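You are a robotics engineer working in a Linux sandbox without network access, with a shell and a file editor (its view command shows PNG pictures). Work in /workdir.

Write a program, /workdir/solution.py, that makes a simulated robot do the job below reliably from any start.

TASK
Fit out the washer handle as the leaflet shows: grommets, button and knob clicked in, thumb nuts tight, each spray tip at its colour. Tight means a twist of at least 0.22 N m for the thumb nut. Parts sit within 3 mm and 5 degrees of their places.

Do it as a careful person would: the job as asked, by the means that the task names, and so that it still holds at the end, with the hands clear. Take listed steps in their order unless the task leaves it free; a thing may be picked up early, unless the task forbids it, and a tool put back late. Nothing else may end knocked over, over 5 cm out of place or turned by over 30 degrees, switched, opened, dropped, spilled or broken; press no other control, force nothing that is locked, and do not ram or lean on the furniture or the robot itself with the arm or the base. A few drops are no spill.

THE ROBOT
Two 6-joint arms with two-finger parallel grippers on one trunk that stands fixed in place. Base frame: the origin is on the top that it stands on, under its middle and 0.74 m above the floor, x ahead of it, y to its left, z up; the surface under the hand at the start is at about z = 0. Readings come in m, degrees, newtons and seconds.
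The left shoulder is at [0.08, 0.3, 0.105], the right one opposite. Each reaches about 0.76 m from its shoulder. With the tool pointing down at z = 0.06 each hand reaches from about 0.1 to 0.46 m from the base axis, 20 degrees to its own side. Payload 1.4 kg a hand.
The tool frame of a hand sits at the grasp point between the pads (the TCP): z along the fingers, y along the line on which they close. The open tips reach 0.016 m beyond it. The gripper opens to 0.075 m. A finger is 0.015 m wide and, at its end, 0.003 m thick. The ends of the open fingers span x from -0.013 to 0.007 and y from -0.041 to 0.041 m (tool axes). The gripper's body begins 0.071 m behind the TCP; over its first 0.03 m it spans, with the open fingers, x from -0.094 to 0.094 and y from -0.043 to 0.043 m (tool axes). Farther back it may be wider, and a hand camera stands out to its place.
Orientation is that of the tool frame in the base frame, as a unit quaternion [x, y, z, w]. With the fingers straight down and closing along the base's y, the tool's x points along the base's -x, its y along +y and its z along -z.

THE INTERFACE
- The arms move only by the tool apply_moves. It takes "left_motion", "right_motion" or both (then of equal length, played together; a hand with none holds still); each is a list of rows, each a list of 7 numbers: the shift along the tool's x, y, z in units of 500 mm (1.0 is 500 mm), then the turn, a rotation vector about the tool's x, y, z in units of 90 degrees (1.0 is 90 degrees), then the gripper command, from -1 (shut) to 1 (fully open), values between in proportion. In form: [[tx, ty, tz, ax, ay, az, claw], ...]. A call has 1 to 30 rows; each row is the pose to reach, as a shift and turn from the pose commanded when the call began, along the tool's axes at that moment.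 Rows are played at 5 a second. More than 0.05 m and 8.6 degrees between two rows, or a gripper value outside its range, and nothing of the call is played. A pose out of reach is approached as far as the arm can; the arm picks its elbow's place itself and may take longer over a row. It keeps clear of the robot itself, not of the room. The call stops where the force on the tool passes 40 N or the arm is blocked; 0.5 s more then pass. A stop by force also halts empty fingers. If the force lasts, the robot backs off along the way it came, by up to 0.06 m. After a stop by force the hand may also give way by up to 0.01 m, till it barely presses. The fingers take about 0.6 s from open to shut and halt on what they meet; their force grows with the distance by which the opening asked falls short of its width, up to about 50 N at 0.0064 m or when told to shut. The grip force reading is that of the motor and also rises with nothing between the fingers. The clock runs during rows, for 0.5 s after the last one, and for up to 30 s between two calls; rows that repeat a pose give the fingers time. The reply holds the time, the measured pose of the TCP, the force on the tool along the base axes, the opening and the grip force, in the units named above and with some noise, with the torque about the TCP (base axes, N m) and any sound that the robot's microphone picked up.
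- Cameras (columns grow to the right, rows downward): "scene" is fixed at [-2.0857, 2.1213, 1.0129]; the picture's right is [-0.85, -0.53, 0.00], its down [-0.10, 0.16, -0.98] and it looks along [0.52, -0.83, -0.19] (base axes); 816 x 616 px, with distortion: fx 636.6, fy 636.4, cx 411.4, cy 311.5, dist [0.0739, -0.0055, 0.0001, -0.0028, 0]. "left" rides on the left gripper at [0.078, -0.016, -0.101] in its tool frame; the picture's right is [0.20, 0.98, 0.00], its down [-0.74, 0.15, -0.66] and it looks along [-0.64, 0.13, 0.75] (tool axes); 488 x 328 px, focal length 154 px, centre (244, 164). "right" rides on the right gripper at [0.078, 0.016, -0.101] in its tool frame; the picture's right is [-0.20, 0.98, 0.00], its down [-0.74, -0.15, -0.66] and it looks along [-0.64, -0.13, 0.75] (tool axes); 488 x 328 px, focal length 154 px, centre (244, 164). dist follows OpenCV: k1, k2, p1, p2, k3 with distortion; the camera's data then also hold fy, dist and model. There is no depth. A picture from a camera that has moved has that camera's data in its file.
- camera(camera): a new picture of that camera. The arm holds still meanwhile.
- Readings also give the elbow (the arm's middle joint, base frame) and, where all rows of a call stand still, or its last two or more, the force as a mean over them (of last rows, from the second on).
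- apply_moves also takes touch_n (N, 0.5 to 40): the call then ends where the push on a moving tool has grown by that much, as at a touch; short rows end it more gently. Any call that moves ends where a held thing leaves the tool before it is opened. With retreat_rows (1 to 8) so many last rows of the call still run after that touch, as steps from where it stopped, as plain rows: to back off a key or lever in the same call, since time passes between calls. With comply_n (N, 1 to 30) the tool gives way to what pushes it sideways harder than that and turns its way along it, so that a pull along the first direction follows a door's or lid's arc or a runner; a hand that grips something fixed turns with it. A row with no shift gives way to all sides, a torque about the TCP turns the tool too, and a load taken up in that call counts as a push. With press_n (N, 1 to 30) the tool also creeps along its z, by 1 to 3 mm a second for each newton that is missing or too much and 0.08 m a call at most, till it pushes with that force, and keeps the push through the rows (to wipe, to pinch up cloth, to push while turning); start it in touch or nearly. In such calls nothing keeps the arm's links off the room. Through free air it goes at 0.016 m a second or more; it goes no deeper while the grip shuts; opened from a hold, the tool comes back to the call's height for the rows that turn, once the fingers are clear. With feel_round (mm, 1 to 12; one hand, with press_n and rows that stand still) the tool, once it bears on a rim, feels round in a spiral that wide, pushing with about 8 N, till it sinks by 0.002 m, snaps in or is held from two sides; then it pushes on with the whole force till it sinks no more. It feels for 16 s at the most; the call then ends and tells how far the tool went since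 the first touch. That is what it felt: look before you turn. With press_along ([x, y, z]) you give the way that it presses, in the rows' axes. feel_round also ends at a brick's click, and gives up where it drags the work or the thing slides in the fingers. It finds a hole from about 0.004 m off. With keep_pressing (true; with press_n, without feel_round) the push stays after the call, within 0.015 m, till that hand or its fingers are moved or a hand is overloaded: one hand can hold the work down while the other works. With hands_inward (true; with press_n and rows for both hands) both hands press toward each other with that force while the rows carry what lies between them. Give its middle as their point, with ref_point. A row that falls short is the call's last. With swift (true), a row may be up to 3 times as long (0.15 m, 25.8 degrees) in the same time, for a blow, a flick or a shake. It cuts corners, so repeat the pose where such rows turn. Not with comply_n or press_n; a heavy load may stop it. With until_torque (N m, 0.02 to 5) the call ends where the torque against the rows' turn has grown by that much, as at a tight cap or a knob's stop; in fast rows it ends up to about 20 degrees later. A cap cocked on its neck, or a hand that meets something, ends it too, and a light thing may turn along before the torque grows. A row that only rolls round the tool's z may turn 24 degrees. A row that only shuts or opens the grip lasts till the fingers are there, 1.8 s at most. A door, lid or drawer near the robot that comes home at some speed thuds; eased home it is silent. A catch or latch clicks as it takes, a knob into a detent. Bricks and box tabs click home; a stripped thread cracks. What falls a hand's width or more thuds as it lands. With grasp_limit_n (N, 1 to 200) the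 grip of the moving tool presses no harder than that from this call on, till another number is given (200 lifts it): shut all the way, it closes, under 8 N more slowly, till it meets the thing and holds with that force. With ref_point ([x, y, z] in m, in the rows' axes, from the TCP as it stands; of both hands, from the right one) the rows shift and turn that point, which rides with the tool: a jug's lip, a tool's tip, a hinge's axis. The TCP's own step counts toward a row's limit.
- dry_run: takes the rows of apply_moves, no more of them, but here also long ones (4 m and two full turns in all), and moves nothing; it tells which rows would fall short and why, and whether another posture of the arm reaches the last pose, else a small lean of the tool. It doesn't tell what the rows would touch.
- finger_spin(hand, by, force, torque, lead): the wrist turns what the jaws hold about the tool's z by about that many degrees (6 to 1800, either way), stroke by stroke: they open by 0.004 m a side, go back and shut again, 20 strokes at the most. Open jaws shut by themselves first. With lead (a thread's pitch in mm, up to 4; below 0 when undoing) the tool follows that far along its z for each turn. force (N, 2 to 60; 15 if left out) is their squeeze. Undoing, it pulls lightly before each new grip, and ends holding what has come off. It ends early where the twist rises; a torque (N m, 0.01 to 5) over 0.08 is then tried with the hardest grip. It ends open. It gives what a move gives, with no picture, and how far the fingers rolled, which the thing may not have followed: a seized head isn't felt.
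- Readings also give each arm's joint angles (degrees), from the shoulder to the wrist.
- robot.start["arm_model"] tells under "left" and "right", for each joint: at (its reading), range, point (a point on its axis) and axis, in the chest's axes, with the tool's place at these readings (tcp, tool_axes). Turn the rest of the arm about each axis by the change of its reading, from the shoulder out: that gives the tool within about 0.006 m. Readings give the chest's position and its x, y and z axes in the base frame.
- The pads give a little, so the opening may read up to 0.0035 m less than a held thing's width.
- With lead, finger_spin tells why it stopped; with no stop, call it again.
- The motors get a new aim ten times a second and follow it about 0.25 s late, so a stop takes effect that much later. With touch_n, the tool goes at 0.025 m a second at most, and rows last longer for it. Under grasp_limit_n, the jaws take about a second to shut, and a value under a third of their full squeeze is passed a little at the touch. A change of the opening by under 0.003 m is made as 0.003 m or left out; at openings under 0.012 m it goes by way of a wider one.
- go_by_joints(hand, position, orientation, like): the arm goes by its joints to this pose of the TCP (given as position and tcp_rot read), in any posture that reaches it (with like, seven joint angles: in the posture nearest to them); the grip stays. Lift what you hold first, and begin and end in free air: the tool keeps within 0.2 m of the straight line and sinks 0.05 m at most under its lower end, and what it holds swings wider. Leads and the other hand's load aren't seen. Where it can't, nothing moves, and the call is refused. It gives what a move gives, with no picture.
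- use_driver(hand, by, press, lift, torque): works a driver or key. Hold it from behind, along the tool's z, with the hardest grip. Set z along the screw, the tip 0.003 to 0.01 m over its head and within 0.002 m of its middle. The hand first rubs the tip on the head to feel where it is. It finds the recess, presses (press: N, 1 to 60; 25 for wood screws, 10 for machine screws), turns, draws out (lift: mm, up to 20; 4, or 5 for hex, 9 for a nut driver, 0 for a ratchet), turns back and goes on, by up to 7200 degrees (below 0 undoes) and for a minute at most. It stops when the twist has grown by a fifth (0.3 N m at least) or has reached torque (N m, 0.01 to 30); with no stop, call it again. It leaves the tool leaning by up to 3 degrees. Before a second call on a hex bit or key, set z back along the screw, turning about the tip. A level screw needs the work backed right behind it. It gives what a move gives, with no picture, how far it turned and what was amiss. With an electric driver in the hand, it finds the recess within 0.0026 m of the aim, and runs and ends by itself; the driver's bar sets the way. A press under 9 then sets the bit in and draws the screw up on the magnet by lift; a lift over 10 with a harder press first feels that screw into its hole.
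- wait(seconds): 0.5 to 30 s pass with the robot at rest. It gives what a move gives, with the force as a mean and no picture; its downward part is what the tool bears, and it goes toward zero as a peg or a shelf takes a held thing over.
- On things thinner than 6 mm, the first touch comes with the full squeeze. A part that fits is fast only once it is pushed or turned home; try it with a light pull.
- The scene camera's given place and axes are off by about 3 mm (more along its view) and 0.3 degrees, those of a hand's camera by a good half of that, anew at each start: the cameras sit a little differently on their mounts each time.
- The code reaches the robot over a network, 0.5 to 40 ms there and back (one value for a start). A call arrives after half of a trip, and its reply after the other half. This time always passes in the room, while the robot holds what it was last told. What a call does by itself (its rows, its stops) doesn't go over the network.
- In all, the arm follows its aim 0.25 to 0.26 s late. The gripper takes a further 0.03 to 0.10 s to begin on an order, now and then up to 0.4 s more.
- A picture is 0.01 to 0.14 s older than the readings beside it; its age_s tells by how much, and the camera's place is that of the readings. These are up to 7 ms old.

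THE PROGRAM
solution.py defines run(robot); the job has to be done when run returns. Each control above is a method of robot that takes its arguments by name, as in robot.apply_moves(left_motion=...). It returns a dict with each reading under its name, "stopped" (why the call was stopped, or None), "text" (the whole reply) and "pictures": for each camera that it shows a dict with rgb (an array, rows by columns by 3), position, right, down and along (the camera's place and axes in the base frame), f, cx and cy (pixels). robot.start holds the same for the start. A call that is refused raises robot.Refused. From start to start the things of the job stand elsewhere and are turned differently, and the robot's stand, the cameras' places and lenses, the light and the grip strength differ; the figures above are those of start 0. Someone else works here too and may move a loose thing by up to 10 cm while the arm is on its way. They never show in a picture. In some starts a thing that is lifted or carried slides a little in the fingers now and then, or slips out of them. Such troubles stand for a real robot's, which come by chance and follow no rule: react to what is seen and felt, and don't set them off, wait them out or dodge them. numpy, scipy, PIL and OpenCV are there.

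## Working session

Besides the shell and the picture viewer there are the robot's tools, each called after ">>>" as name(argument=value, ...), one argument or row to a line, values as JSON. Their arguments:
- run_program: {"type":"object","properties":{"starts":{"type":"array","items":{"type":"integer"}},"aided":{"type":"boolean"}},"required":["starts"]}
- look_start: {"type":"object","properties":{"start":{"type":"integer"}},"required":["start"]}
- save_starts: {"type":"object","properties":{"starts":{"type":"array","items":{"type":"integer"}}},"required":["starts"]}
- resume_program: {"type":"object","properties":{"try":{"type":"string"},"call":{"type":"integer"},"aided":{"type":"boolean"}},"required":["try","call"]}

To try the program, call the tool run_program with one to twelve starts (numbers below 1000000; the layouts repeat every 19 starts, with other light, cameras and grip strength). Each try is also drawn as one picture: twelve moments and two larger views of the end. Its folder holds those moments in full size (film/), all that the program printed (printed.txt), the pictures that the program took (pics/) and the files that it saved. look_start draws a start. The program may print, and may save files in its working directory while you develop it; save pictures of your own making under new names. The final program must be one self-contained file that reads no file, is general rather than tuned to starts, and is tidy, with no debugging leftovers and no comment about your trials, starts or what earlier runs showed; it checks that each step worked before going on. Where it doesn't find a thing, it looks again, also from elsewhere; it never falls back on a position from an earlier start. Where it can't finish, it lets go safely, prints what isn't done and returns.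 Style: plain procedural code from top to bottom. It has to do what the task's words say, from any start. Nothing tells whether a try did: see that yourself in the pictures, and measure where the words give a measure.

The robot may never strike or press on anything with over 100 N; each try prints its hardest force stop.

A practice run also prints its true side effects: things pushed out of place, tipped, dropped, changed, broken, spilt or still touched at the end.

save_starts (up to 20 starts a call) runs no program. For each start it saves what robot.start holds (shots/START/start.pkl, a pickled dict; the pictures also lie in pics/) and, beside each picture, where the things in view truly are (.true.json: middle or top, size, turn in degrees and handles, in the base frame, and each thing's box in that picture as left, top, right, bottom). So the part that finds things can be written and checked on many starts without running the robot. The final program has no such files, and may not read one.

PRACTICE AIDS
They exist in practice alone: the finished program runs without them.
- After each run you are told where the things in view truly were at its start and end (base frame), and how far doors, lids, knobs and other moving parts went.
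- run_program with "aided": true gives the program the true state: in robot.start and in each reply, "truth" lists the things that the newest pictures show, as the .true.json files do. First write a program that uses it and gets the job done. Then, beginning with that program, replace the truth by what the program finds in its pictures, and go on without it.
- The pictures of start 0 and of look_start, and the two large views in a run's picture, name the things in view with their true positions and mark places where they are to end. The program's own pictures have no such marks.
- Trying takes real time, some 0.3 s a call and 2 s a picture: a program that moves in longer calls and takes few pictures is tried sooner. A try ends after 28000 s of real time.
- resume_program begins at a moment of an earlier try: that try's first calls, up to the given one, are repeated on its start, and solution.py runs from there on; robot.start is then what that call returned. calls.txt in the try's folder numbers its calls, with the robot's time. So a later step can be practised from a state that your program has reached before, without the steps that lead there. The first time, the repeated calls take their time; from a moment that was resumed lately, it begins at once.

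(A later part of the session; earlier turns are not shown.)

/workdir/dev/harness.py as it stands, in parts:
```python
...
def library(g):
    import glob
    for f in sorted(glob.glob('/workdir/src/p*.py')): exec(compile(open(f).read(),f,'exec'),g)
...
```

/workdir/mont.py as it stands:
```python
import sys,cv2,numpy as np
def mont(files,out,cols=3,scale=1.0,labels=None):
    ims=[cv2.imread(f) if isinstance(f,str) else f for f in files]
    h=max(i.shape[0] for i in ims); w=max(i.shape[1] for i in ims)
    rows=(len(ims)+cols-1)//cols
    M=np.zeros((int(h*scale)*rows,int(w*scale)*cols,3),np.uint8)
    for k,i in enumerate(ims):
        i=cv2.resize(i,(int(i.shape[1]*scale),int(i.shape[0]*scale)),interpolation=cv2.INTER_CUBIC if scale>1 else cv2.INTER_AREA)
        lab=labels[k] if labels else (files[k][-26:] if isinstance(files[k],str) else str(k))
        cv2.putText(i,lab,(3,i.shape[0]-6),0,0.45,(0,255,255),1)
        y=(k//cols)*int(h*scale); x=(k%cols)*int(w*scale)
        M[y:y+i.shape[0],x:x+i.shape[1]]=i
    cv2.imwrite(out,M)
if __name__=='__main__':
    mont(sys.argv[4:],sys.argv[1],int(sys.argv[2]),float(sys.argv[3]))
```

>>> run_program(
  starts=[3,9,5],
  aided=true,
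)

```text
start 3: the program did not end by itself; ended at 3195 s after 2286 calls; force stops 1, the hardest at 42 N; side effects: none; picture: runs/018_start3/film.png
truly, at the start (base frame, m): washer handle middle [0.339, -0.01, 0.037], turned -90.0 degrees; spray tip middle [0.296, -0.327, 0.032], turned 86.0 degrees; spray tip middle [0.41, -0.35, 0.033], turned -90.0 degrees; spray tip middle [0.36, -0.35, 0.033], turned -90.0 degrees; hose hook middle [0.253, 0.25, 0.04], turned -90.0 degrees; gun holder middle [0.403, 0.249, 0.038], turned 84.0 degrees; tip cleaner middle [0.383, -0.387, 0.033], turned 9.0 degrees; grommet middle [0.335, -0.27, 0.02], turned -90.0 degrees; grommet middle [0.395, -0.27, 0.02], turned -90.0 degrees; grommet middle [0.455, -0.27, 0.02], turned -90.0 degrees; thumb nut middle [0.15, 0.276, 0.009], turned 175.0 degrees; thumb nut middle [0.29, 0.33, 0.021], turned -90.0 degrees; stop button middle [0.31, 0.418, 0.024], turned -35.0 degrees; soap knob middle [0.425, 0.381, 0.021], turned -4.0 degrees; orange t-shirt middle [0.616, -0.384, 0.046], its own corners (two of the hem, then the upper outer ends) [[0.518, -0.341, 0.002], [0.55, -0.36, 0.001], [0.52, -0.424, 0.03], [0.52, -0.409, 0.004]], the middle of its top edge [0.675, -0.405, 0.079], 12% lying open; handle board middle [0.335, -0.01, 0.016], turned -90.0 degrees
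truly, at the end (base frame, m): washer handle middle [0.338, -0.009, 0.037], turned -90.0 degrees; spray tip middle [0.307, -0.307, 0.023], turned 178.0 degrees; spray tip middle [0.41, -0.35, 0.033], turned -90.0 degrees; spray tip middle [0.375, -0.009, 0.055], turned 142.0 degrees; spray tip middle [0.36, -0.35, 0.033], turned -90.0 degrees; spray tip middle [0.375, -0.11, 0.055], turned -47.0 degrees; hose hook middle [0.287, 0.136, 0.073], turned -90.0 degrees; gun holder middle [0.277, -0.155, 0.072], turned -90.0 degrees; tip cleaner middle [0.275, -0.075, 0.049], turned 123.0 degrees; grommet middle [0.151, -0.255, 0.008], turned 155.0 degrees; grommet middle [0.279, -0.286, 0.025], turned 120.0 degrees; grommet middle [0.375, -0.109, 0.047], turned 171.0 degrees; grommet middle [0.375, -0.009, 0.047], turned 153.0 degrees; thumb nut middle [0.255, -0.154, 0.063], turned 170.0 degrees; soap knob middle [0.275, -0.009, 0.057], turned -61.0 degrees; dish middle [0.11, -0.135, -0.179], turned -180.0 degrees

start 9: the program crashed; ended at 5238 s after 3742 calls; force stops 6, the hardest at 40 N; side effects: none; picture: runs/018_start9/film.png
truly, at the start (base frame, m): washer handle middle [0.339, 0.09, 0.037], turned -90.0 degrees; spray tip middle [0.339, -0.213, 0.029], turned -75.0 degrees; spray tip middle [0.451, -0.22, 0.029], turned 19.0 degrees; spray tip middle [0.36, -0.25, 0.033], turned -90.0 degrees; hose hook middle [0.253, 0.35, 0.04], turned -90.0 degrees; gun holder middle [0.279, 0.511, 0.038], turned -71.0 degrees; tip cleaner middle [0.368, -0.294, 0.033], turned 150.0 degrees; grommet middle [0.32, -0.165, 0.02], turned 114.0 degrees; grommet middle [0.395, -0.196, 0.02], turned -22.0 degrees; grommet middle [0.479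, -0.156, 0.02], turned -36.0 degrees; thumb nut middle [0.238, 0.435, 0.021], turned 24.0 degrees; thumb nut middle [0.344, 0.438, 0.021], turned -108.0 degrees; stop button middle [0.392, 0.419, 0.024], turned -93.0 degrees; soap knob middle [0.45, 0.34, 0.021], turned -35.0 degrees; orange t-shirt middle [0.616, -0.284, 0.046], its own corners (two of the hem, then the upper outer ends) [[0.518, -0.241, 0.002], [0.55, -0.26, 0.001], [0.52, -0.324, 0.03], [0.52, -0.309, 0.004]], the middle of its top edge [0.675, -0.305, 0.079], 12% lying open; handle board middle [0.335, 0.09, 0.016], turned -90.0 degrees
truly, at the end (base frame, m): washer handle middle [0.338, 0.091, 0.037], turned -90.0 degrees; spray tip middle [0.375, 0.191, 0.055], turned -175.0 degrees; spray tip middle [0.451, -0.22, 0.029], turned 19.0 degrees; spray tip middle [0.141, 0.078, 0.011], turned -2.0 degrees; hose hook middle [0.288, 0.236, 0.073], turned -90.0 degrees; tip cleaner middle [0.275, 0.025, 0.049], turned -172.0 degrees; grommet middle [0.375, 0.041, 0.047], turned -55.0 degrees; grommet middle [0.375, 0.191, 0.047], turned 159.0 degrees; grommet middle [0.489, -0.16, 0.02], turned -9.0 degrees; thumb nut middle [0.255, 0.236, 0.063], turned -59.0 degrees; stop button middle [0.275, 0.156, 0.048], turned -143.0 degrees; soap knob middle [0.275, 0.091, 0.056], turned -83.0 degrees; handle board middle [0.335, 0.09, 0.016], turned -90.0 degrees; dish middle [0.11, -0.035, -0.179], turned -180.0 degrees; blue tray middle [0.195, 0.53, -0.196], turned -90.0 degrees; mat middle [0.195, -0.23, -0.205], turned -180.0 degrees
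Not done: grommet, grommet, grommet, red spray tip, yellow spray tip, green spray tip, white spray tip, blue spray tip.
VERDICT ['grommet unseen', 'grommet unseen', 'grommet unseen', 'yellow spray tip unseen', 'green spray tip unseen', 'white spray tip unseen', 'blue spray tip unseen'] {'pick ': 118, 'enter ': 80, 'NOT ENT': 5, 'STOP': 6, 'stock': 3, 'examine': 107}
Traceback (most recent call last):
  File "solution.py", line 11, in run
    r.dump(); pickle.dump([slim(v) for v in job.views],open('views.pkl','wb')); print('cpu',round(time.process_time()-r.cpu,1))
              ~~~~~~~~~~~^^^^^^^^^^^^^^^^^^^^^^^^^^^^^^^^^^^^^^^^^^^^^^^^^^^^^
_pickle.PicklingError: Can't pickle <class '<run_path>.Record'>: import of module '<run_path>' failed

start 5: the program crashed; ended at 5835 s after 3620 calls; force stops 3, the hardest at 40 N; side effects: none; picture: runs/018_start5/film.png
truly, at the start (base frame, m): washer handle middle [0.339, 0.09, 0.037], turned -90.0 degrees; spray tip middle [0.425, -0.281, 0.029], turned 119.0 degrees; spray tip middle [0.355, -0.212, 0.029], turned -167.0 degrees; hose hook middle [0.124, 0.448, 0.028], turned -161.0 degrees; gun holder middle [0.457, 0.476, 0.038], turned -16.0 degrees; tip cleaner middle [0.342, -0.298, 0.033], turned -65.0 degrees; grommet middle [0.333, -0.15, 0.02], turned 132.0 degrees; grommet middle [0.392, -0.158, 0.02], turned -113.0 degrees; grommet middle [0.455, -0.17, 0.02], turned -90.0 degrees; thumb nut middle [0.257, 0.347, 0.021], turned 74.0 degrees; thumb nut middle [0.311, 0.478, 0.021], turned -97.0 degrees; stop button middle [0.342, 0.42, 0.024], turned 20.0 degrees; soap knob middle [0.484, 0.334, 0.021], turned -75.0 degrees; orange t-shirt middle [0.616, -0.284, 0.046], its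 own corners (two of the hem, then the upper outer ends) [[0.518, -0.241, 0.002], [0.55, -0.26, 0.001], [0.52, -0.324, 0.03], [0.52, -0.309, 0.004]], the middle of its top edge [0.675, -0.305, 0.079], 12% lying open; handle board middle [0.335, 0.09, 0.016], turned -90.0 degrees; handle panel leaflet middle [0.618, 0.103, 0.133], turned -89.0 degrees
truly, at the end (base frame, m): washer handle middle [0.338, 0.09, 0.037], turned -90.0 degrees; spray tip middle [0.425, -0.281, 0.029], turned 119.0 degrees; spray tip middle [0.375, 0.04, 0.055], turned 69.0 degrees; spray tip middle [0.26, -0.25, 0.033], turned -90.0 degrees; hose hook middle [0.287, 0.234, 0.073], turned -90.0 degrees; gun holder middle [0.278, -0.055, 0.072], turned -91.0 degrees; tip cleaner middle [0.274, 0.025, 0.049], turned -8.0 degrees; grommet middle [0.27, -0.189, 0.025], turned -40.0 degrees; grommet middle [0.375, 0.04, 0.047], turned -135.0 degrees; grommet middle [0.161, 0.002, 0.011], turned 86.0 degrees; grommet middle [0.236, 0.493, 0.02], turned -105.0 degrees; thumb nut middle [0.255, 0.235, 0.063], turned 4.0 degrees; thumb nut middle [0.255, -0.055, 0.063], turned 49.0 degrees; soap knob middle [0.275, 0.09, 0.056], turned -171.0 degrees; blue tray middle [0.195, 0.53, -0.196], turned -90.0 degrees
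Not done: grommet, grommet, grommet, grommet, red spray tip, yellow spray tip, green spray tip, blue spray tip.
VERDICT ['grommet unseen', 'grommet unseen', 'grommet unseen', 'grommet unseen', 'red spray tip unseen', 'yellow spray tip unseen', 'green spray tip unseen', 'blue spray tip unseen'] {'pick ': 152, 'enter ': 52, 'NOT ENT': 2, 'STOP': 4, 'stock': 3, 'examine': 144}
Traceback (most recent call last):
  File "solution.py", line 11, in run
    r.dump(); pickle.dump([slim(v) for v in job.views],open('views.pkl','wb')); print('cpu',round(time.process_time()-r.cpu,1))
              ~~~~~~~~~~~^^^^^^^^^^^^^^^^^^^^^^^^^^^^^^^^^^^^^^^^^^^^^^^^^^^^^
_pickle.PicklingError: Can't pickle <class '<run_path>.Record'>: import of module '<run_path>' failed
```

```bash
cd /workdir; head -24 runs/018_start9/notes.txt | cut -c1-420; ls -la runs/018_start3 runs/018_start9 | head -30; df -h /workdir | tail -1
```

```text
#70 v25 stock 25 missing []
#81 v26 pick grommet left 3.6 lean24 0.91 [3.7 0.2 -0.1] e [-0.6 0.9 -0.4] w18.4
#86 v28 examine grommet 0.81 [6.5 -253.7 19.2] t0
#100 v29 pick grommet left 3.6 lean24 0.78 [0.2 0.0 -0.2] e [1.3 -2.0 -2.7] w18.7
#105 v31 examine grommet 0.84 [8.0 -252.9 19.4] t0
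#115 v32 pick grommet left 3.7 lean24 0.83 [-0.1 -0.1 -0.3] e [-1.1 -0.4 -0.3] w18.7
#126 v33 pick grommet left 3.2 lean24 0.80 [-0.7 0.0 -0.3] e [-0.7 -0.6 -0.9] w18.4
#130 v35 examine grommet 0.85 [-41.6 -260.8 19.0] t0
#140 v36 pick grommet left 3.3 lean24 0.91 [0.0 0.2 -0.1] e [0.2 -0.7 0.1] w19.1
#145 v38 examine grommet 0.80 [-41.7 -260.6 19.0] t0
#157 v39 pick grommet left 3.3 lean24 0.86 [0.9 0.0 -0.0] e [0.4 0.2 1.8] w18.7
#162 v41 examine grommet 0.82 [-41.4 -260.4 19.1] t0
#172 v42 pick grommet left 3.9 lean24 0.85 [-0.4 -0.2 -0.1] e [-0.8 0.5 -0.9] w18.4
#179 v44 examine grommet 0.91 [-40.6 -260.5 18.9] t0
#192 v45 pick grommet left 4.2 lean16 0.72 [1.3 -0.2 0.1] e [-0.1 -1.0 -0.4] w19.1
#196 v47 examine grommet 0.90 [-40.6 -260.2 19.1] t0
#210 v48 pick grommet left 3.8 lean16 0.73 [1.0 -0.5 -0.0] e [-0.5 -0.3 0.3] w19.1
#215 v50 examine grommet 0.89 [-40.1 -260.7 18.7] t1
#223 v51 pick grommet left 4.7 lean24 0.84 [-0.8 0.1 -0.1] e [-0.2 1.2 -1.2] w19.1
#232 v52 pick grommet right 4.8 lean0 0.77 [0.5 0.0 -0.4] e [-1.0 0.2 0.2] w19.1
#236 v54 examine grommet 0.91 [7.7 -252.9 18.9] t0
#236 v54 == grommet False 440
#246 v55 pick grommet right 4.9 lean32 0.75 [1.4 0.3 -0.7] e [0.3 0.0 -0.1] w19.1
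#250 v57 examine grommet 0.89 [80.7 -286.9 18.7] t0
runs/018_start3:
total 1164
drwxr-xr-x  4 agent agent    4096 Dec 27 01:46 .
drwxr-xr-x 39 agent agent    4096 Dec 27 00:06 ..
-rw-r--r--  1 agent agent   55592 Jan  1  1970 calls.txt
drwxr-xr-x  2 agent agent    4096 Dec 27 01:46 film
-rw-r--r--  1 agent agent 1050521 Jan  1  1970 film.png
-rw-r--r--  1 agent agent   16527 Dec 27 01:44 notes.txt
drwxr-xr-x  2 agent agent   36864 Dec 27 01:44 pics
-rw-r--r--  1 agent agent       0 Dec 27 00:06 printed.txt
-rw-r--r--  1 agent agent     581 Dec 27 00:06 solution.py

runs/018_start9:
total 174440
drwxr-xr-x  4 agent agent      4096 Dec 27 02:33 .
drwxr-xr-x 39 agent agent      4096 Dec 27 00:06 ..
-rw-r--r--  1 agent agent     92289 Jan  1  1970 calls.txt
drwxr-xr-x  2 agent agent      4096 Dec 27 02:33 film
-rw-r--r--  1 agent agent   1055523 Jan  1  1970 film.png
-rw-r--r--  1 agent agent 171382822 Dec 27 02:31 log.pkl
-rw-r--r--  1 agent agent     29822 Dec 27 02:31 notes.txt
drwxr-xr-x  2 agent agent     45056 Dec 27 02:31 pics
-rw-r--r--  1 agent agent       968 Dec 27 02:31 printed.txt
-rw-r--r--  1 agent agent       581 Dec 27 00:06 solution.py
-rw-r--r--  1 agent agent   5984142 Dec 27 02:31 views.pkl
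/dev/vda        252G  3.5G   78G   5% /
```

```bash
cd /workdir
grep -v -E "examine grommet|^#[0-9]+ v[0-9]+ pick grommet.* w(1[0-9]|20)\.[0-9]$" runs/018_start9/notes.txt | cut -c1-560 | head -42
```

```text
#70 v25 stock 25 missing []
#236 v54 == grommet False 440
#376 v84 == grommet False 662
#527 v114 == grommet False 881
#665 v143 pick grommet right 2.1 lean17 0.86 [0.1 -0.2 -0.3] e [0.2 0.2 -0.8] w20.2 hand 0.54 [-1.4 0.7 2.3] 1 hand 0.63 [-0.4 -0.4 0.5] 1 hand 0.64 [-0.4 -0.6 -0.4] 2 enter 0.3 [0.4 1.5 -2.2] tilt3.3 4:-2.4
#678 v146 seen 0.87 [-0.0 -0.3 1.7] t0 push 5:0.2 9:-0.9 13:-1.7 17:-4.9 snap seen 0.89 [0.1 0.0 0.1] t0
#678 v146 == grommet True 1086
#845 v175 pick grommet right 2.7 lean8 0.82 [0.9 -0.2 0.1] e [0.7 -0.7 0.2] w17.3 == grommet False 1317
#851 v177 examine stop button 0.71 [76.9 327.5 24.0] t0
#879 v181 pick stop button left 0.9 lean0 0.53 [-0.8 0.3 0.1] e [0.6 0.3 -1.1] w25.2 hand 0.69 [-0.6 0.0 0.1] 1 hand 0.66 [0.2 0.0 0.2] 1 hand 0.59 [-0.8 0.2 0.6] 0 enter 0.2 [0.5 0.1 -8.2] tilt1.3 4:-0.4 8:-0.8 12:-1.3 16:-1.6 20:-3.5
#889 v184 seen 0.49 [-0.2 -0.2 0.4] t0 push seen 0.46 [-0.1 -0.1 1.5] t0
#889 v184 == stop button True 1364
#893 v186 examine soap knob 0.92 [134.1 249.8 20.8] t0
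#924 v190 pick soap knob left 1.0 lean0 0.88 [1.7 -0.6 -0.6] e [1.0 -0.1 -1.7] w28.1 hand 0.85 [-0.5 0.3 0.6] 1 hand 0.83 [0.5 -0.1 -0.9] 1 hand 0.86 [0.1 -0.0 -0.3] 0 enter 0.1 [0.4 0.0 -3.1] tilt0.8 4:1.3 8:0.3 12:-0.5 snap
#925 v191 seen 0.75 [0.5 -0.1 0.1] t1
#925 v191 == soap knob True 1405
#949 v196 pick hose hook left 0.7 lean1 0.91 [0.2 0.1 -0.6] e [0.9 -0.4 -0.7] w31.0 hand 0.93 [-0.4 -0.0 -0.6] 1 hand 0.89 [-0.1 -0.1 -0.3] 1 hand 0.81 [0.1 -0.1 0.1] 0 enter 0.1 [-0.9 0.0 -9.6] tilt1.1 4:-1.0 hand 0.88 [0.5 -0.0 -1.0] 1
#950 v197 seen 0.84 [-0.6 -0.1 -0.8] t0
#950 v197 == hose hook True 1428
#977 v202 pick gun holder left 1.7 lean16 0.91 [1.0 -0.2 -0.4] e [-0.8 -0.3 0.3] w42.8 hand 0.89 [0.2 -0.0 -0.5] 0 hand 0.91 [0.0 0.1 -0.5] 1 hand 0.88 [0.0 0.1 0.0] 0 enter 0.0 [-0.4 0.9 -6.9] tilt0.7 4:-0.2 hand 0.75 [0.1 0.1 -0.1] 0
#978 v203 seen 0.80 [-0.5 0.7 -0.2] t0
#978 v203 == gun holder True 1458
#1007 v207 pick thumb nut left 0.7 lean0 0.88 [0.2 0.1 0.5] e [-0.4 0.8 0.7] w32.4 hand 0.85 [0.3 0.1 -0.7] 1 hand 0.75 [-0.0 0.1 -0.1] 0 hand 0.74 [-1.1 -0.0 0.4] 2 enter 0.3 [-0.3 -0.1 -6.6] tilt3.0 4:0.5
#1200 v216 seen 0.61 [0.5 0.3 5.3] t1 strokes left 2.4 -320 120 0.00 0.01 -0.05 -0.01 -0.03 0.05 -0.02 -0.01 -0.09 0.00 0.05 -0.05 -0.09 -0.03 -0.06 -0.07 -0.03 -0.00 0.57 seen 0.64 [-0.6 0.2 1.2] t1
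#1200 v216 == thumb nut True 1771
#1228 v220 pick thumb nut left 0.9 lean8 0.89 [0.3 0.7 0.5] e [0.6 0.7 -0.6] w32.4 hand 0.77 [0.4 0.1 -1.1] 1 hand 0.74 [0.3 -0.0 -0.5] 0 hand 0.72 [0.3 -0.2 -0.7] 1 enter 1.2 [-0.7 0.9 -5.5] tilt1.4 4:1.1
#1450 v229 seen 0.82 [0.3 0.3 5.8] t0 strokes left 2.4 0 120 0.06 -0.02 -0.02 -0.02 0.00 0.04 0.11 0.15 0.08 0.07 0.11 0.11 0.10 0.12 0.06 0.05 0.07 0.04 0.51 seen 0.81 [-0.5 0.1 0.3] t0
#1450 v229 == thumb nut True 2114
#1574 v249 pick white spray tip right 2.1 lean16 0.87 [0.1 -0.2 0.4] e [-0.9 -1.3 -0.9] w19.1 hand 0.53 [0.7 -0.1 -0.1] 0 hand 0.55 [2.9 0.6 -5.8] 1 hand 0.54 [0.6 0.2 -1.0] 0 enter 0.2 [2.7 -0.4 7.5] tilt1.4 hand 0.42 [0.3 0.2 -1.3] 1 hand 0.40 [0.3 -0.1 -1.1] 2 enter 0.2 [-0.3 1.5 9.4] tilt0.8 hand 0.39 [0.4 0.1 -0.1] 7 hand 0.65 [3.1 0.7 -5.4] 2 enter 1.2 [-2.2 -0.5 14.7] tilt0.8 hand 0.60 [0.5 0.1 -0.7] 0 hand 0.58 [0.2 0.0 0.1] 1 hand 0.55 [0.4 -0.2 -1.1] 1 enter 1.3 [3.2 1.4 15.3] tilt2.3 hand 0.54 [0.1 -0.1 -0.0] 1 hand 0.51 [0.1 0.1 -0.6] 1 enter
#1578 v251 examine white spray tip 0.76 [-175.2 1.4 11.4] t89
#1592 v253 pick white spray tip right 10.3 lean49 0.44 [1.8 0.1 0.7] e [0.1 0.0 -0.1] w19.1 hand 0.30 [1.5 -0.1 0.5] 1
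#1599 v255 examine white spray tip 0.70 [-175.0 0.0 10.9] t88
#1608 v256 pick white spray tip right 12.4 lean48 0.46 [-0.3 -1.6 0.1] STOP stopped in row 3 (right hand): the force on the tool passed its limit at 40 N (the readings are from after the stop); the commanded pose is now the me e [-2.4 -6.1 -4.5]
#1612 v258 examine white spray tip 0.68 [-175.6 -0.2 11.2] t89
#1725 v279 pick white spray tip right 14.2 lean49 0.46 [1.4 -0.2 0.7] e [0.2 -0.6 0.5] w19.1 hand 0.74 [1.5 -0.1 0.5] 1 hand 0.78 [0.4 -0.1 -0.2] 0 hand 0.84 [0.1 -0.1 -0.3] 0 enter 0.2 [-0.1 0.4 -1.7] tilt0.9 hand 0.81 [-0.0 -0.0 -0.0] 0 hand 0.81 [0.0 -0.0 -0.0] 0 enter 0.2 [-0.3 0.8 -1.8] tilt1.2 hand 0.82 [0.0 -0.1 -0.1] 0 hand 0.80 [0.1 0.0 -0.1] 0 enter 0.2 [0.3 0.5 0.4] tilt0.7 hand 0.82 [0.0 0.0 -0.1] 0 hand 0.80 [0.1 -0.0 -0.1] 0 enter 0.2 [2.0 1.1 2.2] tilt1.4 hand 0.79 [0.1 -0.0 -0.1] 0 hand 0.82 [0.0 0.0 0.0] 0 enter 0.2 [-0.7 0.9 0.4] tilt0.
#1729 v281 examine white spray tip 0.63 [-177.6 -4.3 10.9] t89
#1755 v285 pick white spray tip right 14.4 lean49 0.43 [0.5 -0.3 0.3] e [-0.5 -0.9 -0.4] w19.1 hand 0.45 [0.9 -0.1 0.5] 0 hand 0.63 [-1.3 -1.0 6.6] 9 hand 0.68 [-0.5 -0.1 0.6] 1 enter 0.3 [0.0 -0.1 -6.5] tilt1.3 4:7.1 8:5.7
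#1760 v288 seen 0.25 [0.0 0.1 10.7] t1 seen 0.09 [0.3 -0.0 13.0] t0
#1771 v292 stock 4 missing ['red spray tip']
#1777 v294 examine white spray tip 0.75 [30.4 -24.9 63.9] t180
#1787 v299 stock 5 missing []
#1799 v300 pick white spray tip left 18.2 lean44 0.58 [-1.1 0.7 -0.2] e [4.1 -2.8 -1.4]
```

```bash
cd /workdir; ls runs/018_start9/pics | sed -n '1,6p;500,503p'; grep -n "white spray" runs/018_start9/notes.txt | head -1 | cut -c480-1300; sed -n '1452,1500p' runs/018_start9/calls.txt | grep camera | head -12; grep -h -E "spray tip|cleaner" runs/018_start3/notes.txt runs/018_start5/notes.txt | grep -v "==" | cut -c1-420 | head -14
```

```text
000_left.json
000_left.png
000_right.json
000_right.png
000_scene.json
000_scene.png
233_left.png
2342_right.json
2342_right.png
2356_right.json
3 [3.2 1.4 15.3] tilt2.3 hand 0.54 [0.1 -0.1 -0.0] 1 hand 0.51 [0.1 0.1 -0.6] 1 enter 1.2 [3.7 1.9 16.0] tilt3.7 hand 0.49 [0.5 0.1 -0.8] 0 hand 0.51 [-0.1 0.2 0.1] 1 enter 1.5 [3.6 2.5 16.6] tilt4.0 hand 0.57 [-0.0 0.1 0.3] 1 hand 0.49 [-0.1 -0.1 0.0] 0 enter 0.9 [2.1 1.3 16.5] tilt2.8 hand 0.58 [-0.2 -0.2 0.1] 1 hand 0.51 [0.1 -0.2 0.0] 1 enter 0.6 [3.0 1.6 16.3] tilt2.5 NOT ENTERED 1.1 down (1, np.float64(1.0), np.float64(0.0), np.float64(0.02), np.int64(90)) t36 2.4 hand 0.41 [0.1 0.2 1.2] 3
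1453 2123.4 s camera
1463 2132.5 s camera
1465 2135.7 s camera
1474 2143.2 s camera
1476 2144.3 s camera
1484 2151.1 s camera
1486 2152.2 s camera
1496 2160.6 s camera
1498 2161.7 s camera
#172 v49 stock 7 missing ['red spray tip']
#1433 v258 examine green spray tip 0.85 [-130.4 -292.3 29.2] t0
#1582 v279 pick green spray tip right 1.4 lean8 0.81 [-0.9 0.5 0.3] e [-0.8 0.0 0.0] w19.4 hand 0.82 [0.7 -0.1 0.0] 0 hand 0.77 [0.2 -0.1 -0.3] 1 hand 0.78 [0.4 0.1 -0.2] 1 hand 0.60 [0.1 -0.1 -0.3] 0 hand 0.62 [0.3 -0.0 -0.2] 1 hand 0.60 [0.1 -0.0 -0.1] 0 hand 0.64 [0.1 0.2 -0.1] 0 hand 0.55 [0.1 0.0 -0.0] 1 hand 0.78 [0.1 0.2 -0.2] 1 hand 0.70 [0.0 -0.1 -0.4] 0 enter 1.6 [2.5 -1.7 2.2] tilt4.7 hand 0.71 [-0.0 -0.1 
#1694 v294 pick green spray tip right 1.7 lean8 0.66 [0.3 -0.6 -0.2] e [-0.0 -0.1 -0.1] w19.4 hand 0.73 [1.1 0.0 0.1] 1 hand 0.83 [0.5 0.0 -0.6] 1 hand 0.80 [0.2 0.1 -0.4] 0 hand 0.79 [0.6 -0.0 -0.8] 1 hand 0.71 [0.3 0.0 -0.5] 0 enter 1.6 [4.1 0.9 2.8] tilt4.7 hand 0.76 [-0.1 0.1 -0.1] 1 hand 0.80 [0.2 0.0 -0.2] 0 hand 0.73 [-0.2 0.0 -0.4] 2 enter 1.3 [2.4 0.3 3.0] tilt4.0 hand 0.77 [0.1 0.0 -0.1] 0 hand 0.83 [0.0 -0
#1789 v308 pick green spray tip right 1.9 lean8 0.64 [0.4 -1.0 -0.1] e [-0.6 -0.7 -0.6] w19.6 hand 0.73 [1.1 -0.0 -0.2] 1 hand 0.76 [0.4 0.3 -0.4] 0 hand 0.76 [0.6 0.1 -1.0] 1 hand 0.70 [0.2 -0.1 -0.6] 1 enter 1.0 [1.5 0.6 2.6] tilt4.2 hand 0.73 [0.2 0.0 -0.2] 1 hand 0.69 [-0.0 0.0 -0.7] 0 enter 1.9 [4.0 -0.2 3.0] tilt3.8 hand 0.75 [-0.2 -0.0 0.2] 0 hand 0.74 [-0.5 -0.0 0.8] 1 hand 0.77 [0.3 0.0 -0.4] 0 hand 0.74 [0.
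#1905 v329 pick blue spray tip right 1.2 lean8 0.81 [0.0 0.0 0.1] e [0.5 -0.3 -0.2] w19.2 hand 0.81 [1.2 -0.0 0.4] 3 hand 0.73 [0.6 0.2 -0.7] 2 hand 0.66 [-0.1 0.1 -0.4] 2 enter 0.2 [2.5 0.6 1.7] tilt2.3 hand 0.70 [0.5 0.1 -0.6] 0 hand 0.74 [0.3 0.2 -0.3] 0 hand 0.70 [-0.1 -0.1 -0.1] 1 enter 1.3 [1.7 -1.4 3.0] tilt2.7 hand 0.73 [0.1 -0.0 -0.1] 0 hand 0.67 [-0.1 -0.0 0.1] 0 enter 0.4 [2.1 0.3 3.1] tilt3.5 hand 0.71 [0
#1921 v333 pick tip cleaner right 1.0 lean8 0.77 [0.7 -0.1 -0.5] e [-1.0 0.2 -4.1]
#1925 v335 examine tip cleaner 0.75 [68.4 -376.9 32.5] t0
#2000 v346 pick tip cleaner right 1.0 lean0 0.83 [-0.8 -0.1 0.0] e [-0.2 -0.1 1.7] w13.2 hand 0.72 [-0.3 -0.2 -0.1] 1 hand 0.69 [0.2 0.1 0.3] 0 hand 0.78 [0.1 0.1 -0.1] 1 enter 1.3 [3.2 0.8 0.3] tilt5.1 hand 0.74 [0.1 -0.0 -0.0] 1 hand 0.78 [-0.1 -0.1 0.0] 0 enter 1.5 [1.5 -2.1 0.3] tilt4.9 hand 0.72 [-0.1 0.0 0.1] 0 hand 0.77 [-0.3 -0.1 -0.1] 1 enter 1.5 [2.5 -2.6 0.1] tilt5.7 hand 0.70 [0.2 0.2 -0.1] 0 hand 0.79 [0
#2020 v356 stop button seen 0.59 [0.1 0.8 0.4] t3 soap knob seen 0.84 [0.2 0.1 2.1] t1 seen 0.88 [0.1 0.1 2.2] t1 hose hook seen 0.73 [-0.5 0.9 -0.3] t1 gun holder seen 0.66 [-0.5 -0.4 -0.1] t0 thumb nut seen 0.52 [-0.0 -0.0 0.8] t1 thumb nut seen 0.89 [-0.2 -0.1 1.4] t1 green spray tip seen 0.72 [-0.0 -0.1 1.8] t0 blue spray tip seen 0.78 [-0.1 -0.9 2.3] t1 seen 0.79 [-0.0 0.2 1.4] t1 tip cleaner seen 0.84 [0.3 -0.5
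#1675 v286 pick tip cleaner right 0.8 lean8 0.87 [0.5 -0.3 -0.2] e [-0.3 -0.3 -1.0] w13.4 hand 0.80 [-0.3 0.1 0.8] 1 hand 0.75 [0.2 -0.1 0.1] 1 hand 0.52 [-0.0 0.2 0.2] 0 enter 0.1 [-0.5 -0.7 -7.2] tilt1.4 4:-0.2
#1684 v291 stop button seen 0.49 [-0.1 0.5 0.3] t1 soap knob seen 0.78 [-0.3 0.3 0.9] t0 hose hook seen 0.74 [-0.3 1.5 -1.1] t1 gun holder seen 0.65 [-0.4 -0.3 0.3] t1 thumb nut seen 0.44 [-0.5 0.3 0.6] t1 thumb nut seen 0.87 [-0.4 0.0 1.0] t0 tip cleaner seen 0.86 [-0.1 -0.5 0.6] t1
#2886 v517 pick white spray tip right 2.0 lean16 0.71 [-0.4 -0.4 0.1] e [-0.2 -0.5 -1.1] w19.2 hand 0.49 [-0.3 0.0 0.2] 2 hand 0.58 [0.6 0.1 0.1] 2 hand 0.59 [0.3 0.0 -0.5] 1 enter 1.3 [2.1 1.5 1.5] tilt1.8 hand 0.61 [0.2 -0.1 -0.3] 1 hand 0.45 [-0.1 -0.1 -0.2] 1 enter 0.6 [2.3 2.4 1.7] tilt0.4 hand 0.55 [0.1 -0.1 -0.1] 1 hand 0.50 [0.0 0.1 -0.2] 1 enter 0.6 [0.9 -0.6 0.9] tilt1.4 hand 0.58 [0.3 0.1 -0.2] 1 hand 0.54
#2890 v519 examine white spray tip 0.85 [-183.1 6.8 13.5] t89
```

```bash
cd /workdir/dev; python3 - <<'E'
from harness import *
import glob
def at(run,t0,t1): 
    F=[(int(os.path.basename(f).split('_')[0]),f) for f in glob.glob(f'/workdir/runs/{run}/pics/*t.png')]; return [f for n,f in sorted(F)]
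F=at('018_start9',0,0); print(len(F),[os.path.basename(f) for f in F[230:236]])
print(open('/workdir/runs/018_start9/notes.txt').read().count('\n'))
C=[l.split() for l in open('/workdir/runs/018_start9/calls.txt') if 'camera' in l]; idx={int(c[0]):k for k,c in enumerate(C)}; print(len(C))
ims=[cv2.resize(cv2.imread(F[2+idx[c]])[::-1,::-1][110:250,174:314],None,fx=2,fy=2,interpolation=cv2.INTER_CUBIC) for c in (1453,1463,1465,1474,1476)]
k=[v for c,v in idx.items() if 640<c<680]
ims+=[cv2.resize(cv2.imread(F[2+j])[::-1,::-1][110:250,174:314],None,fx=2,fy=2,interpolation=cv2.INTER_CUBIC) for j in k[:5]]
mont(ims,'/tmp/m.png',5)
E
```

```text
650 ['1516_left.png', '1520_right.png', '1530_right.png', '1532_right.png', '1541_right.png', '1543_right.png']
263
648
```

View /tmp/m.png

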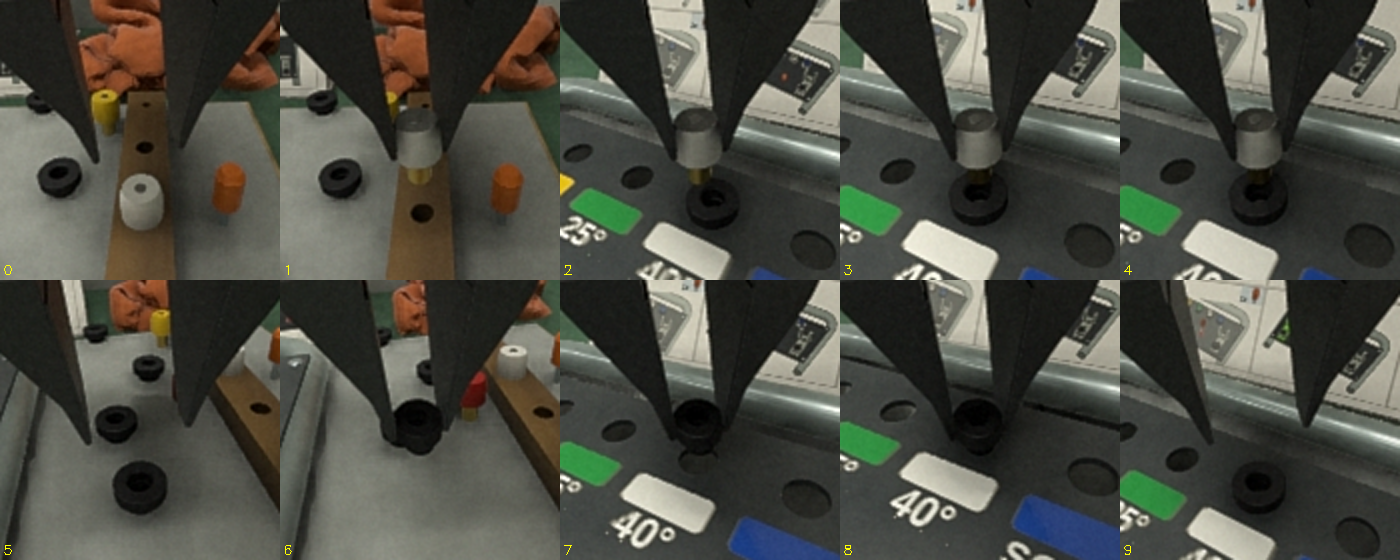

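```bash
cd /workdir/dev; grep -h STOP ../runs/018_start*/notes.txt | sed -E 's/stopped in row/row/; s/\(the readings.{0,70}//; s/hand [0-9.]+ \[[^]]*\] [0-9]+ //g' | cut -c1-250; python3 - <<'E'
from harness import *; library(globals())
L=pickle.load(open('/workdir/runs/018_start9/log.pkl','rb'))
for i,(n,k,r) in enumerate(L):
    if r.get('stopped'):
        h='left' if 'left_motion' in k else 'right'; p=L[i-1][2] if L[i-1][0]!='camera' else L[i-2][2]
        R=Rotation.from_quat(r[h+'_tcp_rot']).as_matrix()
        print(i,h,len(k[h+'_motion']),p[h+'_position'],r[h+'_position'],'z',R[:,2].round(2),'x',R[:,0].round(2),r[h+'_joint angles'],p[h+'_ft_force'],r[h+'_ft_force'])
E
```

```text
#611 v146 pick grommet right 4.2 lean16 0.79 [-0.0 0.3 -0.2] STOP right hand out of reach, approached as far as the arm can: row 3 (row 3: the arm would meet the robot's body; short by 0.013 m and 0.0 degrees) e [-0.0 -0.2 13.2]
#943 v215 seen 0.54 [-0.9 -0.5 -2.7] t0 push 5:11.8 9:11.6 13:10.8 17:5.6 22:5.2 27:4.4 STOP row 2 (left hand): the arm was blocked (hand on something outside); the commanded pose is now the measured one seen 0.39 [-1.0 -0.8 -1.5] t0
#964 v218 seen 0.38 [-1.0 -0.8 -2.3] t0 push 5:12.1 9:11.8 13:10.3 17:6.0 22:5.5 27:4.8 STOP row 2 (left hand): the force on the tool passed its limit at 42 N  [-0.9 -0.5 -1.3] t0
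#574 v119 seen 0.64 [0.0 -0.5 -4.3] t1 push 5:-7.2 9:-9.1 13:-9.5 17:-10.9 22:-13.5 27:-19.5 STOP row 2 (right hand): the arm was blocked (hand on something outside); the commanded pose is now the measured one
#3116 v565 pick grommet left 10.8 lean53 0.58 [1.9 -0.3 -0.1] STOP row 3 (left hand): the force on the tool passed its limit at 40 N .7 0.8]
#3541 v643 pick grommet left 12.1 lean30 0.54 [-0.2 0.3 -0.3] STOP row 3 (left hand): the force on the tool passed its limit at 40 N 5 1.0]
#3599 v655 pick grommet right 12.7 lean14 0.74 [1.0 -0.1 -0.3] STOP row 4 (right hand): the force on the tool passed its limit at 40 N 1 11.6]
#1608 v256 pick white spray tip right 12.4 lean48 0.46 [-0.3 -1.6 0.1] STOP row 3 (right hand): the force on the tool passed its limit at 40 N .1 -4.5]
#1828 v306 pick white spray tip left 19.0 lean44 0.59 [0.4 0.4 0.1] STOP row 3 (left hand): the force on the tool passed its limit at 40 N .4 0.4]
#2037 v351 seen 0.59 [0.3 0.4 2.1] t1 push 5:6.0 9:5.5 13:4.7 17:3.6 STOP row 2 (left hand): the force on the tool passed its limit at 40 N  [-0.2 -0.0 1.0] t1
#2431 v422 pick grommet left 4.2 lean24 0.87 [0.9 0.4 -0.2] STOP row 3 (left hand): the force on the tool passed its limit at 40 N .8 -5.1]
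#2505 v437 pick grommet right 4.9 lean32 0.88 [-0.0 -0.1 -0.1] STOP row 3 (right hand): the force on the tool passed its limit at 40 N .9 -5.2]
#2601 v456 pick red spray tip left 11.7 lean50 0.77 [-0.9 -0.7 0.7] STOP row 3 (left hand): the force on the tool passed its limit at 40 N .3 -4.0]
1604 right 3 [0.1366, 0.0759, 0.0633] [0.1385, 0.0692, 0.0218] z [-0.05  0.76 -0.65] x [ 0.03 -0.65 -0.76] [72.4, 2.6, 0.0, 139.2, -9.1, 73.8, -13.5] [0.8, -0.8, 2.9] [0.5, 0.0, -2.3]
1824 left 3 [0.3363, 0.0643, 0.0979] [0.334, 0.0681, 0.0674] z [ 0.68  0.16 -0.72] x [-0.72 -0.09 -0.69] [52.8, 7.4, 0.0, 114.9, 36.5, 129.5, 54.1] [-0.4, 0.8, 2.0] [0.0, 1.5, -0.7]
2032 left 2 [0.3775, 0.1876, 0.0719] [0.3796, 0.1867, 0.0697] z [ 0.04 -0.02 -1.  ] x [-0.94  0.33 -0.04] [19.4, 23.1, 0.0, 89.0, 65.6, 89.7, 0.3] [-1.3, 0.4, 26.6] [0.4, -1.2, 3.9]
2427 left 3 [0.3433, -0.1672, 0.0785] [0.3419, -0.1551, 0.0377] z [ 0.28 -0.27 -0.92] x [-0.62  0.68 -0.39] [59.2, 53.1, 0.0, 47.7, 56.6, 95.9, 11.0] [-1.4, 1.3, 0.4] [-2.0, 3.3, -1.0]
2501 right 3 [0.3456, -0.1607, 0.0651] [0.3387, -0.1643, 0.0294] z [ 0.46  0.13 -0.88] x [-0.85 -0.23 -0.48] [27.4, -3.1, 0.0, 132.0, 22.8, 95.5, 10.8] [3.8, 0.7, -0.3] [-1.4, 0.0, 2.8]
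2597 left 3 [0.1209, 0.0978, 0.0643] [0.1191, 0.1047, 0.0223] z [ 0.69 -0.4  -0.6 ] x [-0.49  0.35 -0.8 ] [103.4, -28.2, 0.0, 158.2, 29.0, 139.9, 59.9] [0.4, 0.0, 2.3] [1.4, 0.9, -0.9]
```

```bash
cd /workdir; ls; ls src dev; wc -l src/*.py
```

```text
__pycache__
dev
exp.sh
mont.py
pics
runs
shots
show_truth.py
solution.py
src
start0
dev:
__pycache__
aid.py
b1.py
ba.pkl
ba.py
ba2.pkl
ba2.py
ba3.py
base0.py
col.py
data.py
dr.py
dr2.py
e1.py
e2.py
e3.py
e4.py
e5.py
e6.py
e7.py
e8.py
err.py
fr.py
fr2.py
fr3.py
fr4.py
fr5.py
full.py
harness.py
k1.py
kin0.py
rect.py
shape.py
shape2.py
show.py
shp.py
studs.py
su.py
t1.py
t2.py
t3.py
t4.py
tf.py
tp.py

src:
p1_core.py
p2_scene.py
p3_start.py
p4_parts.py
p5_find.py
p6_plan.py
p7_work.py
p8_run.py
   417 src/p1_core.py
   321 src/p2_scene.py
   327 src/p3_start.py
   124 src/p4_parts.py
   315 src/p5_find.py
   196 src/p6_plan.py
   396 src/p7_work.py
   149 src/p8_run.py
  2245 total
```

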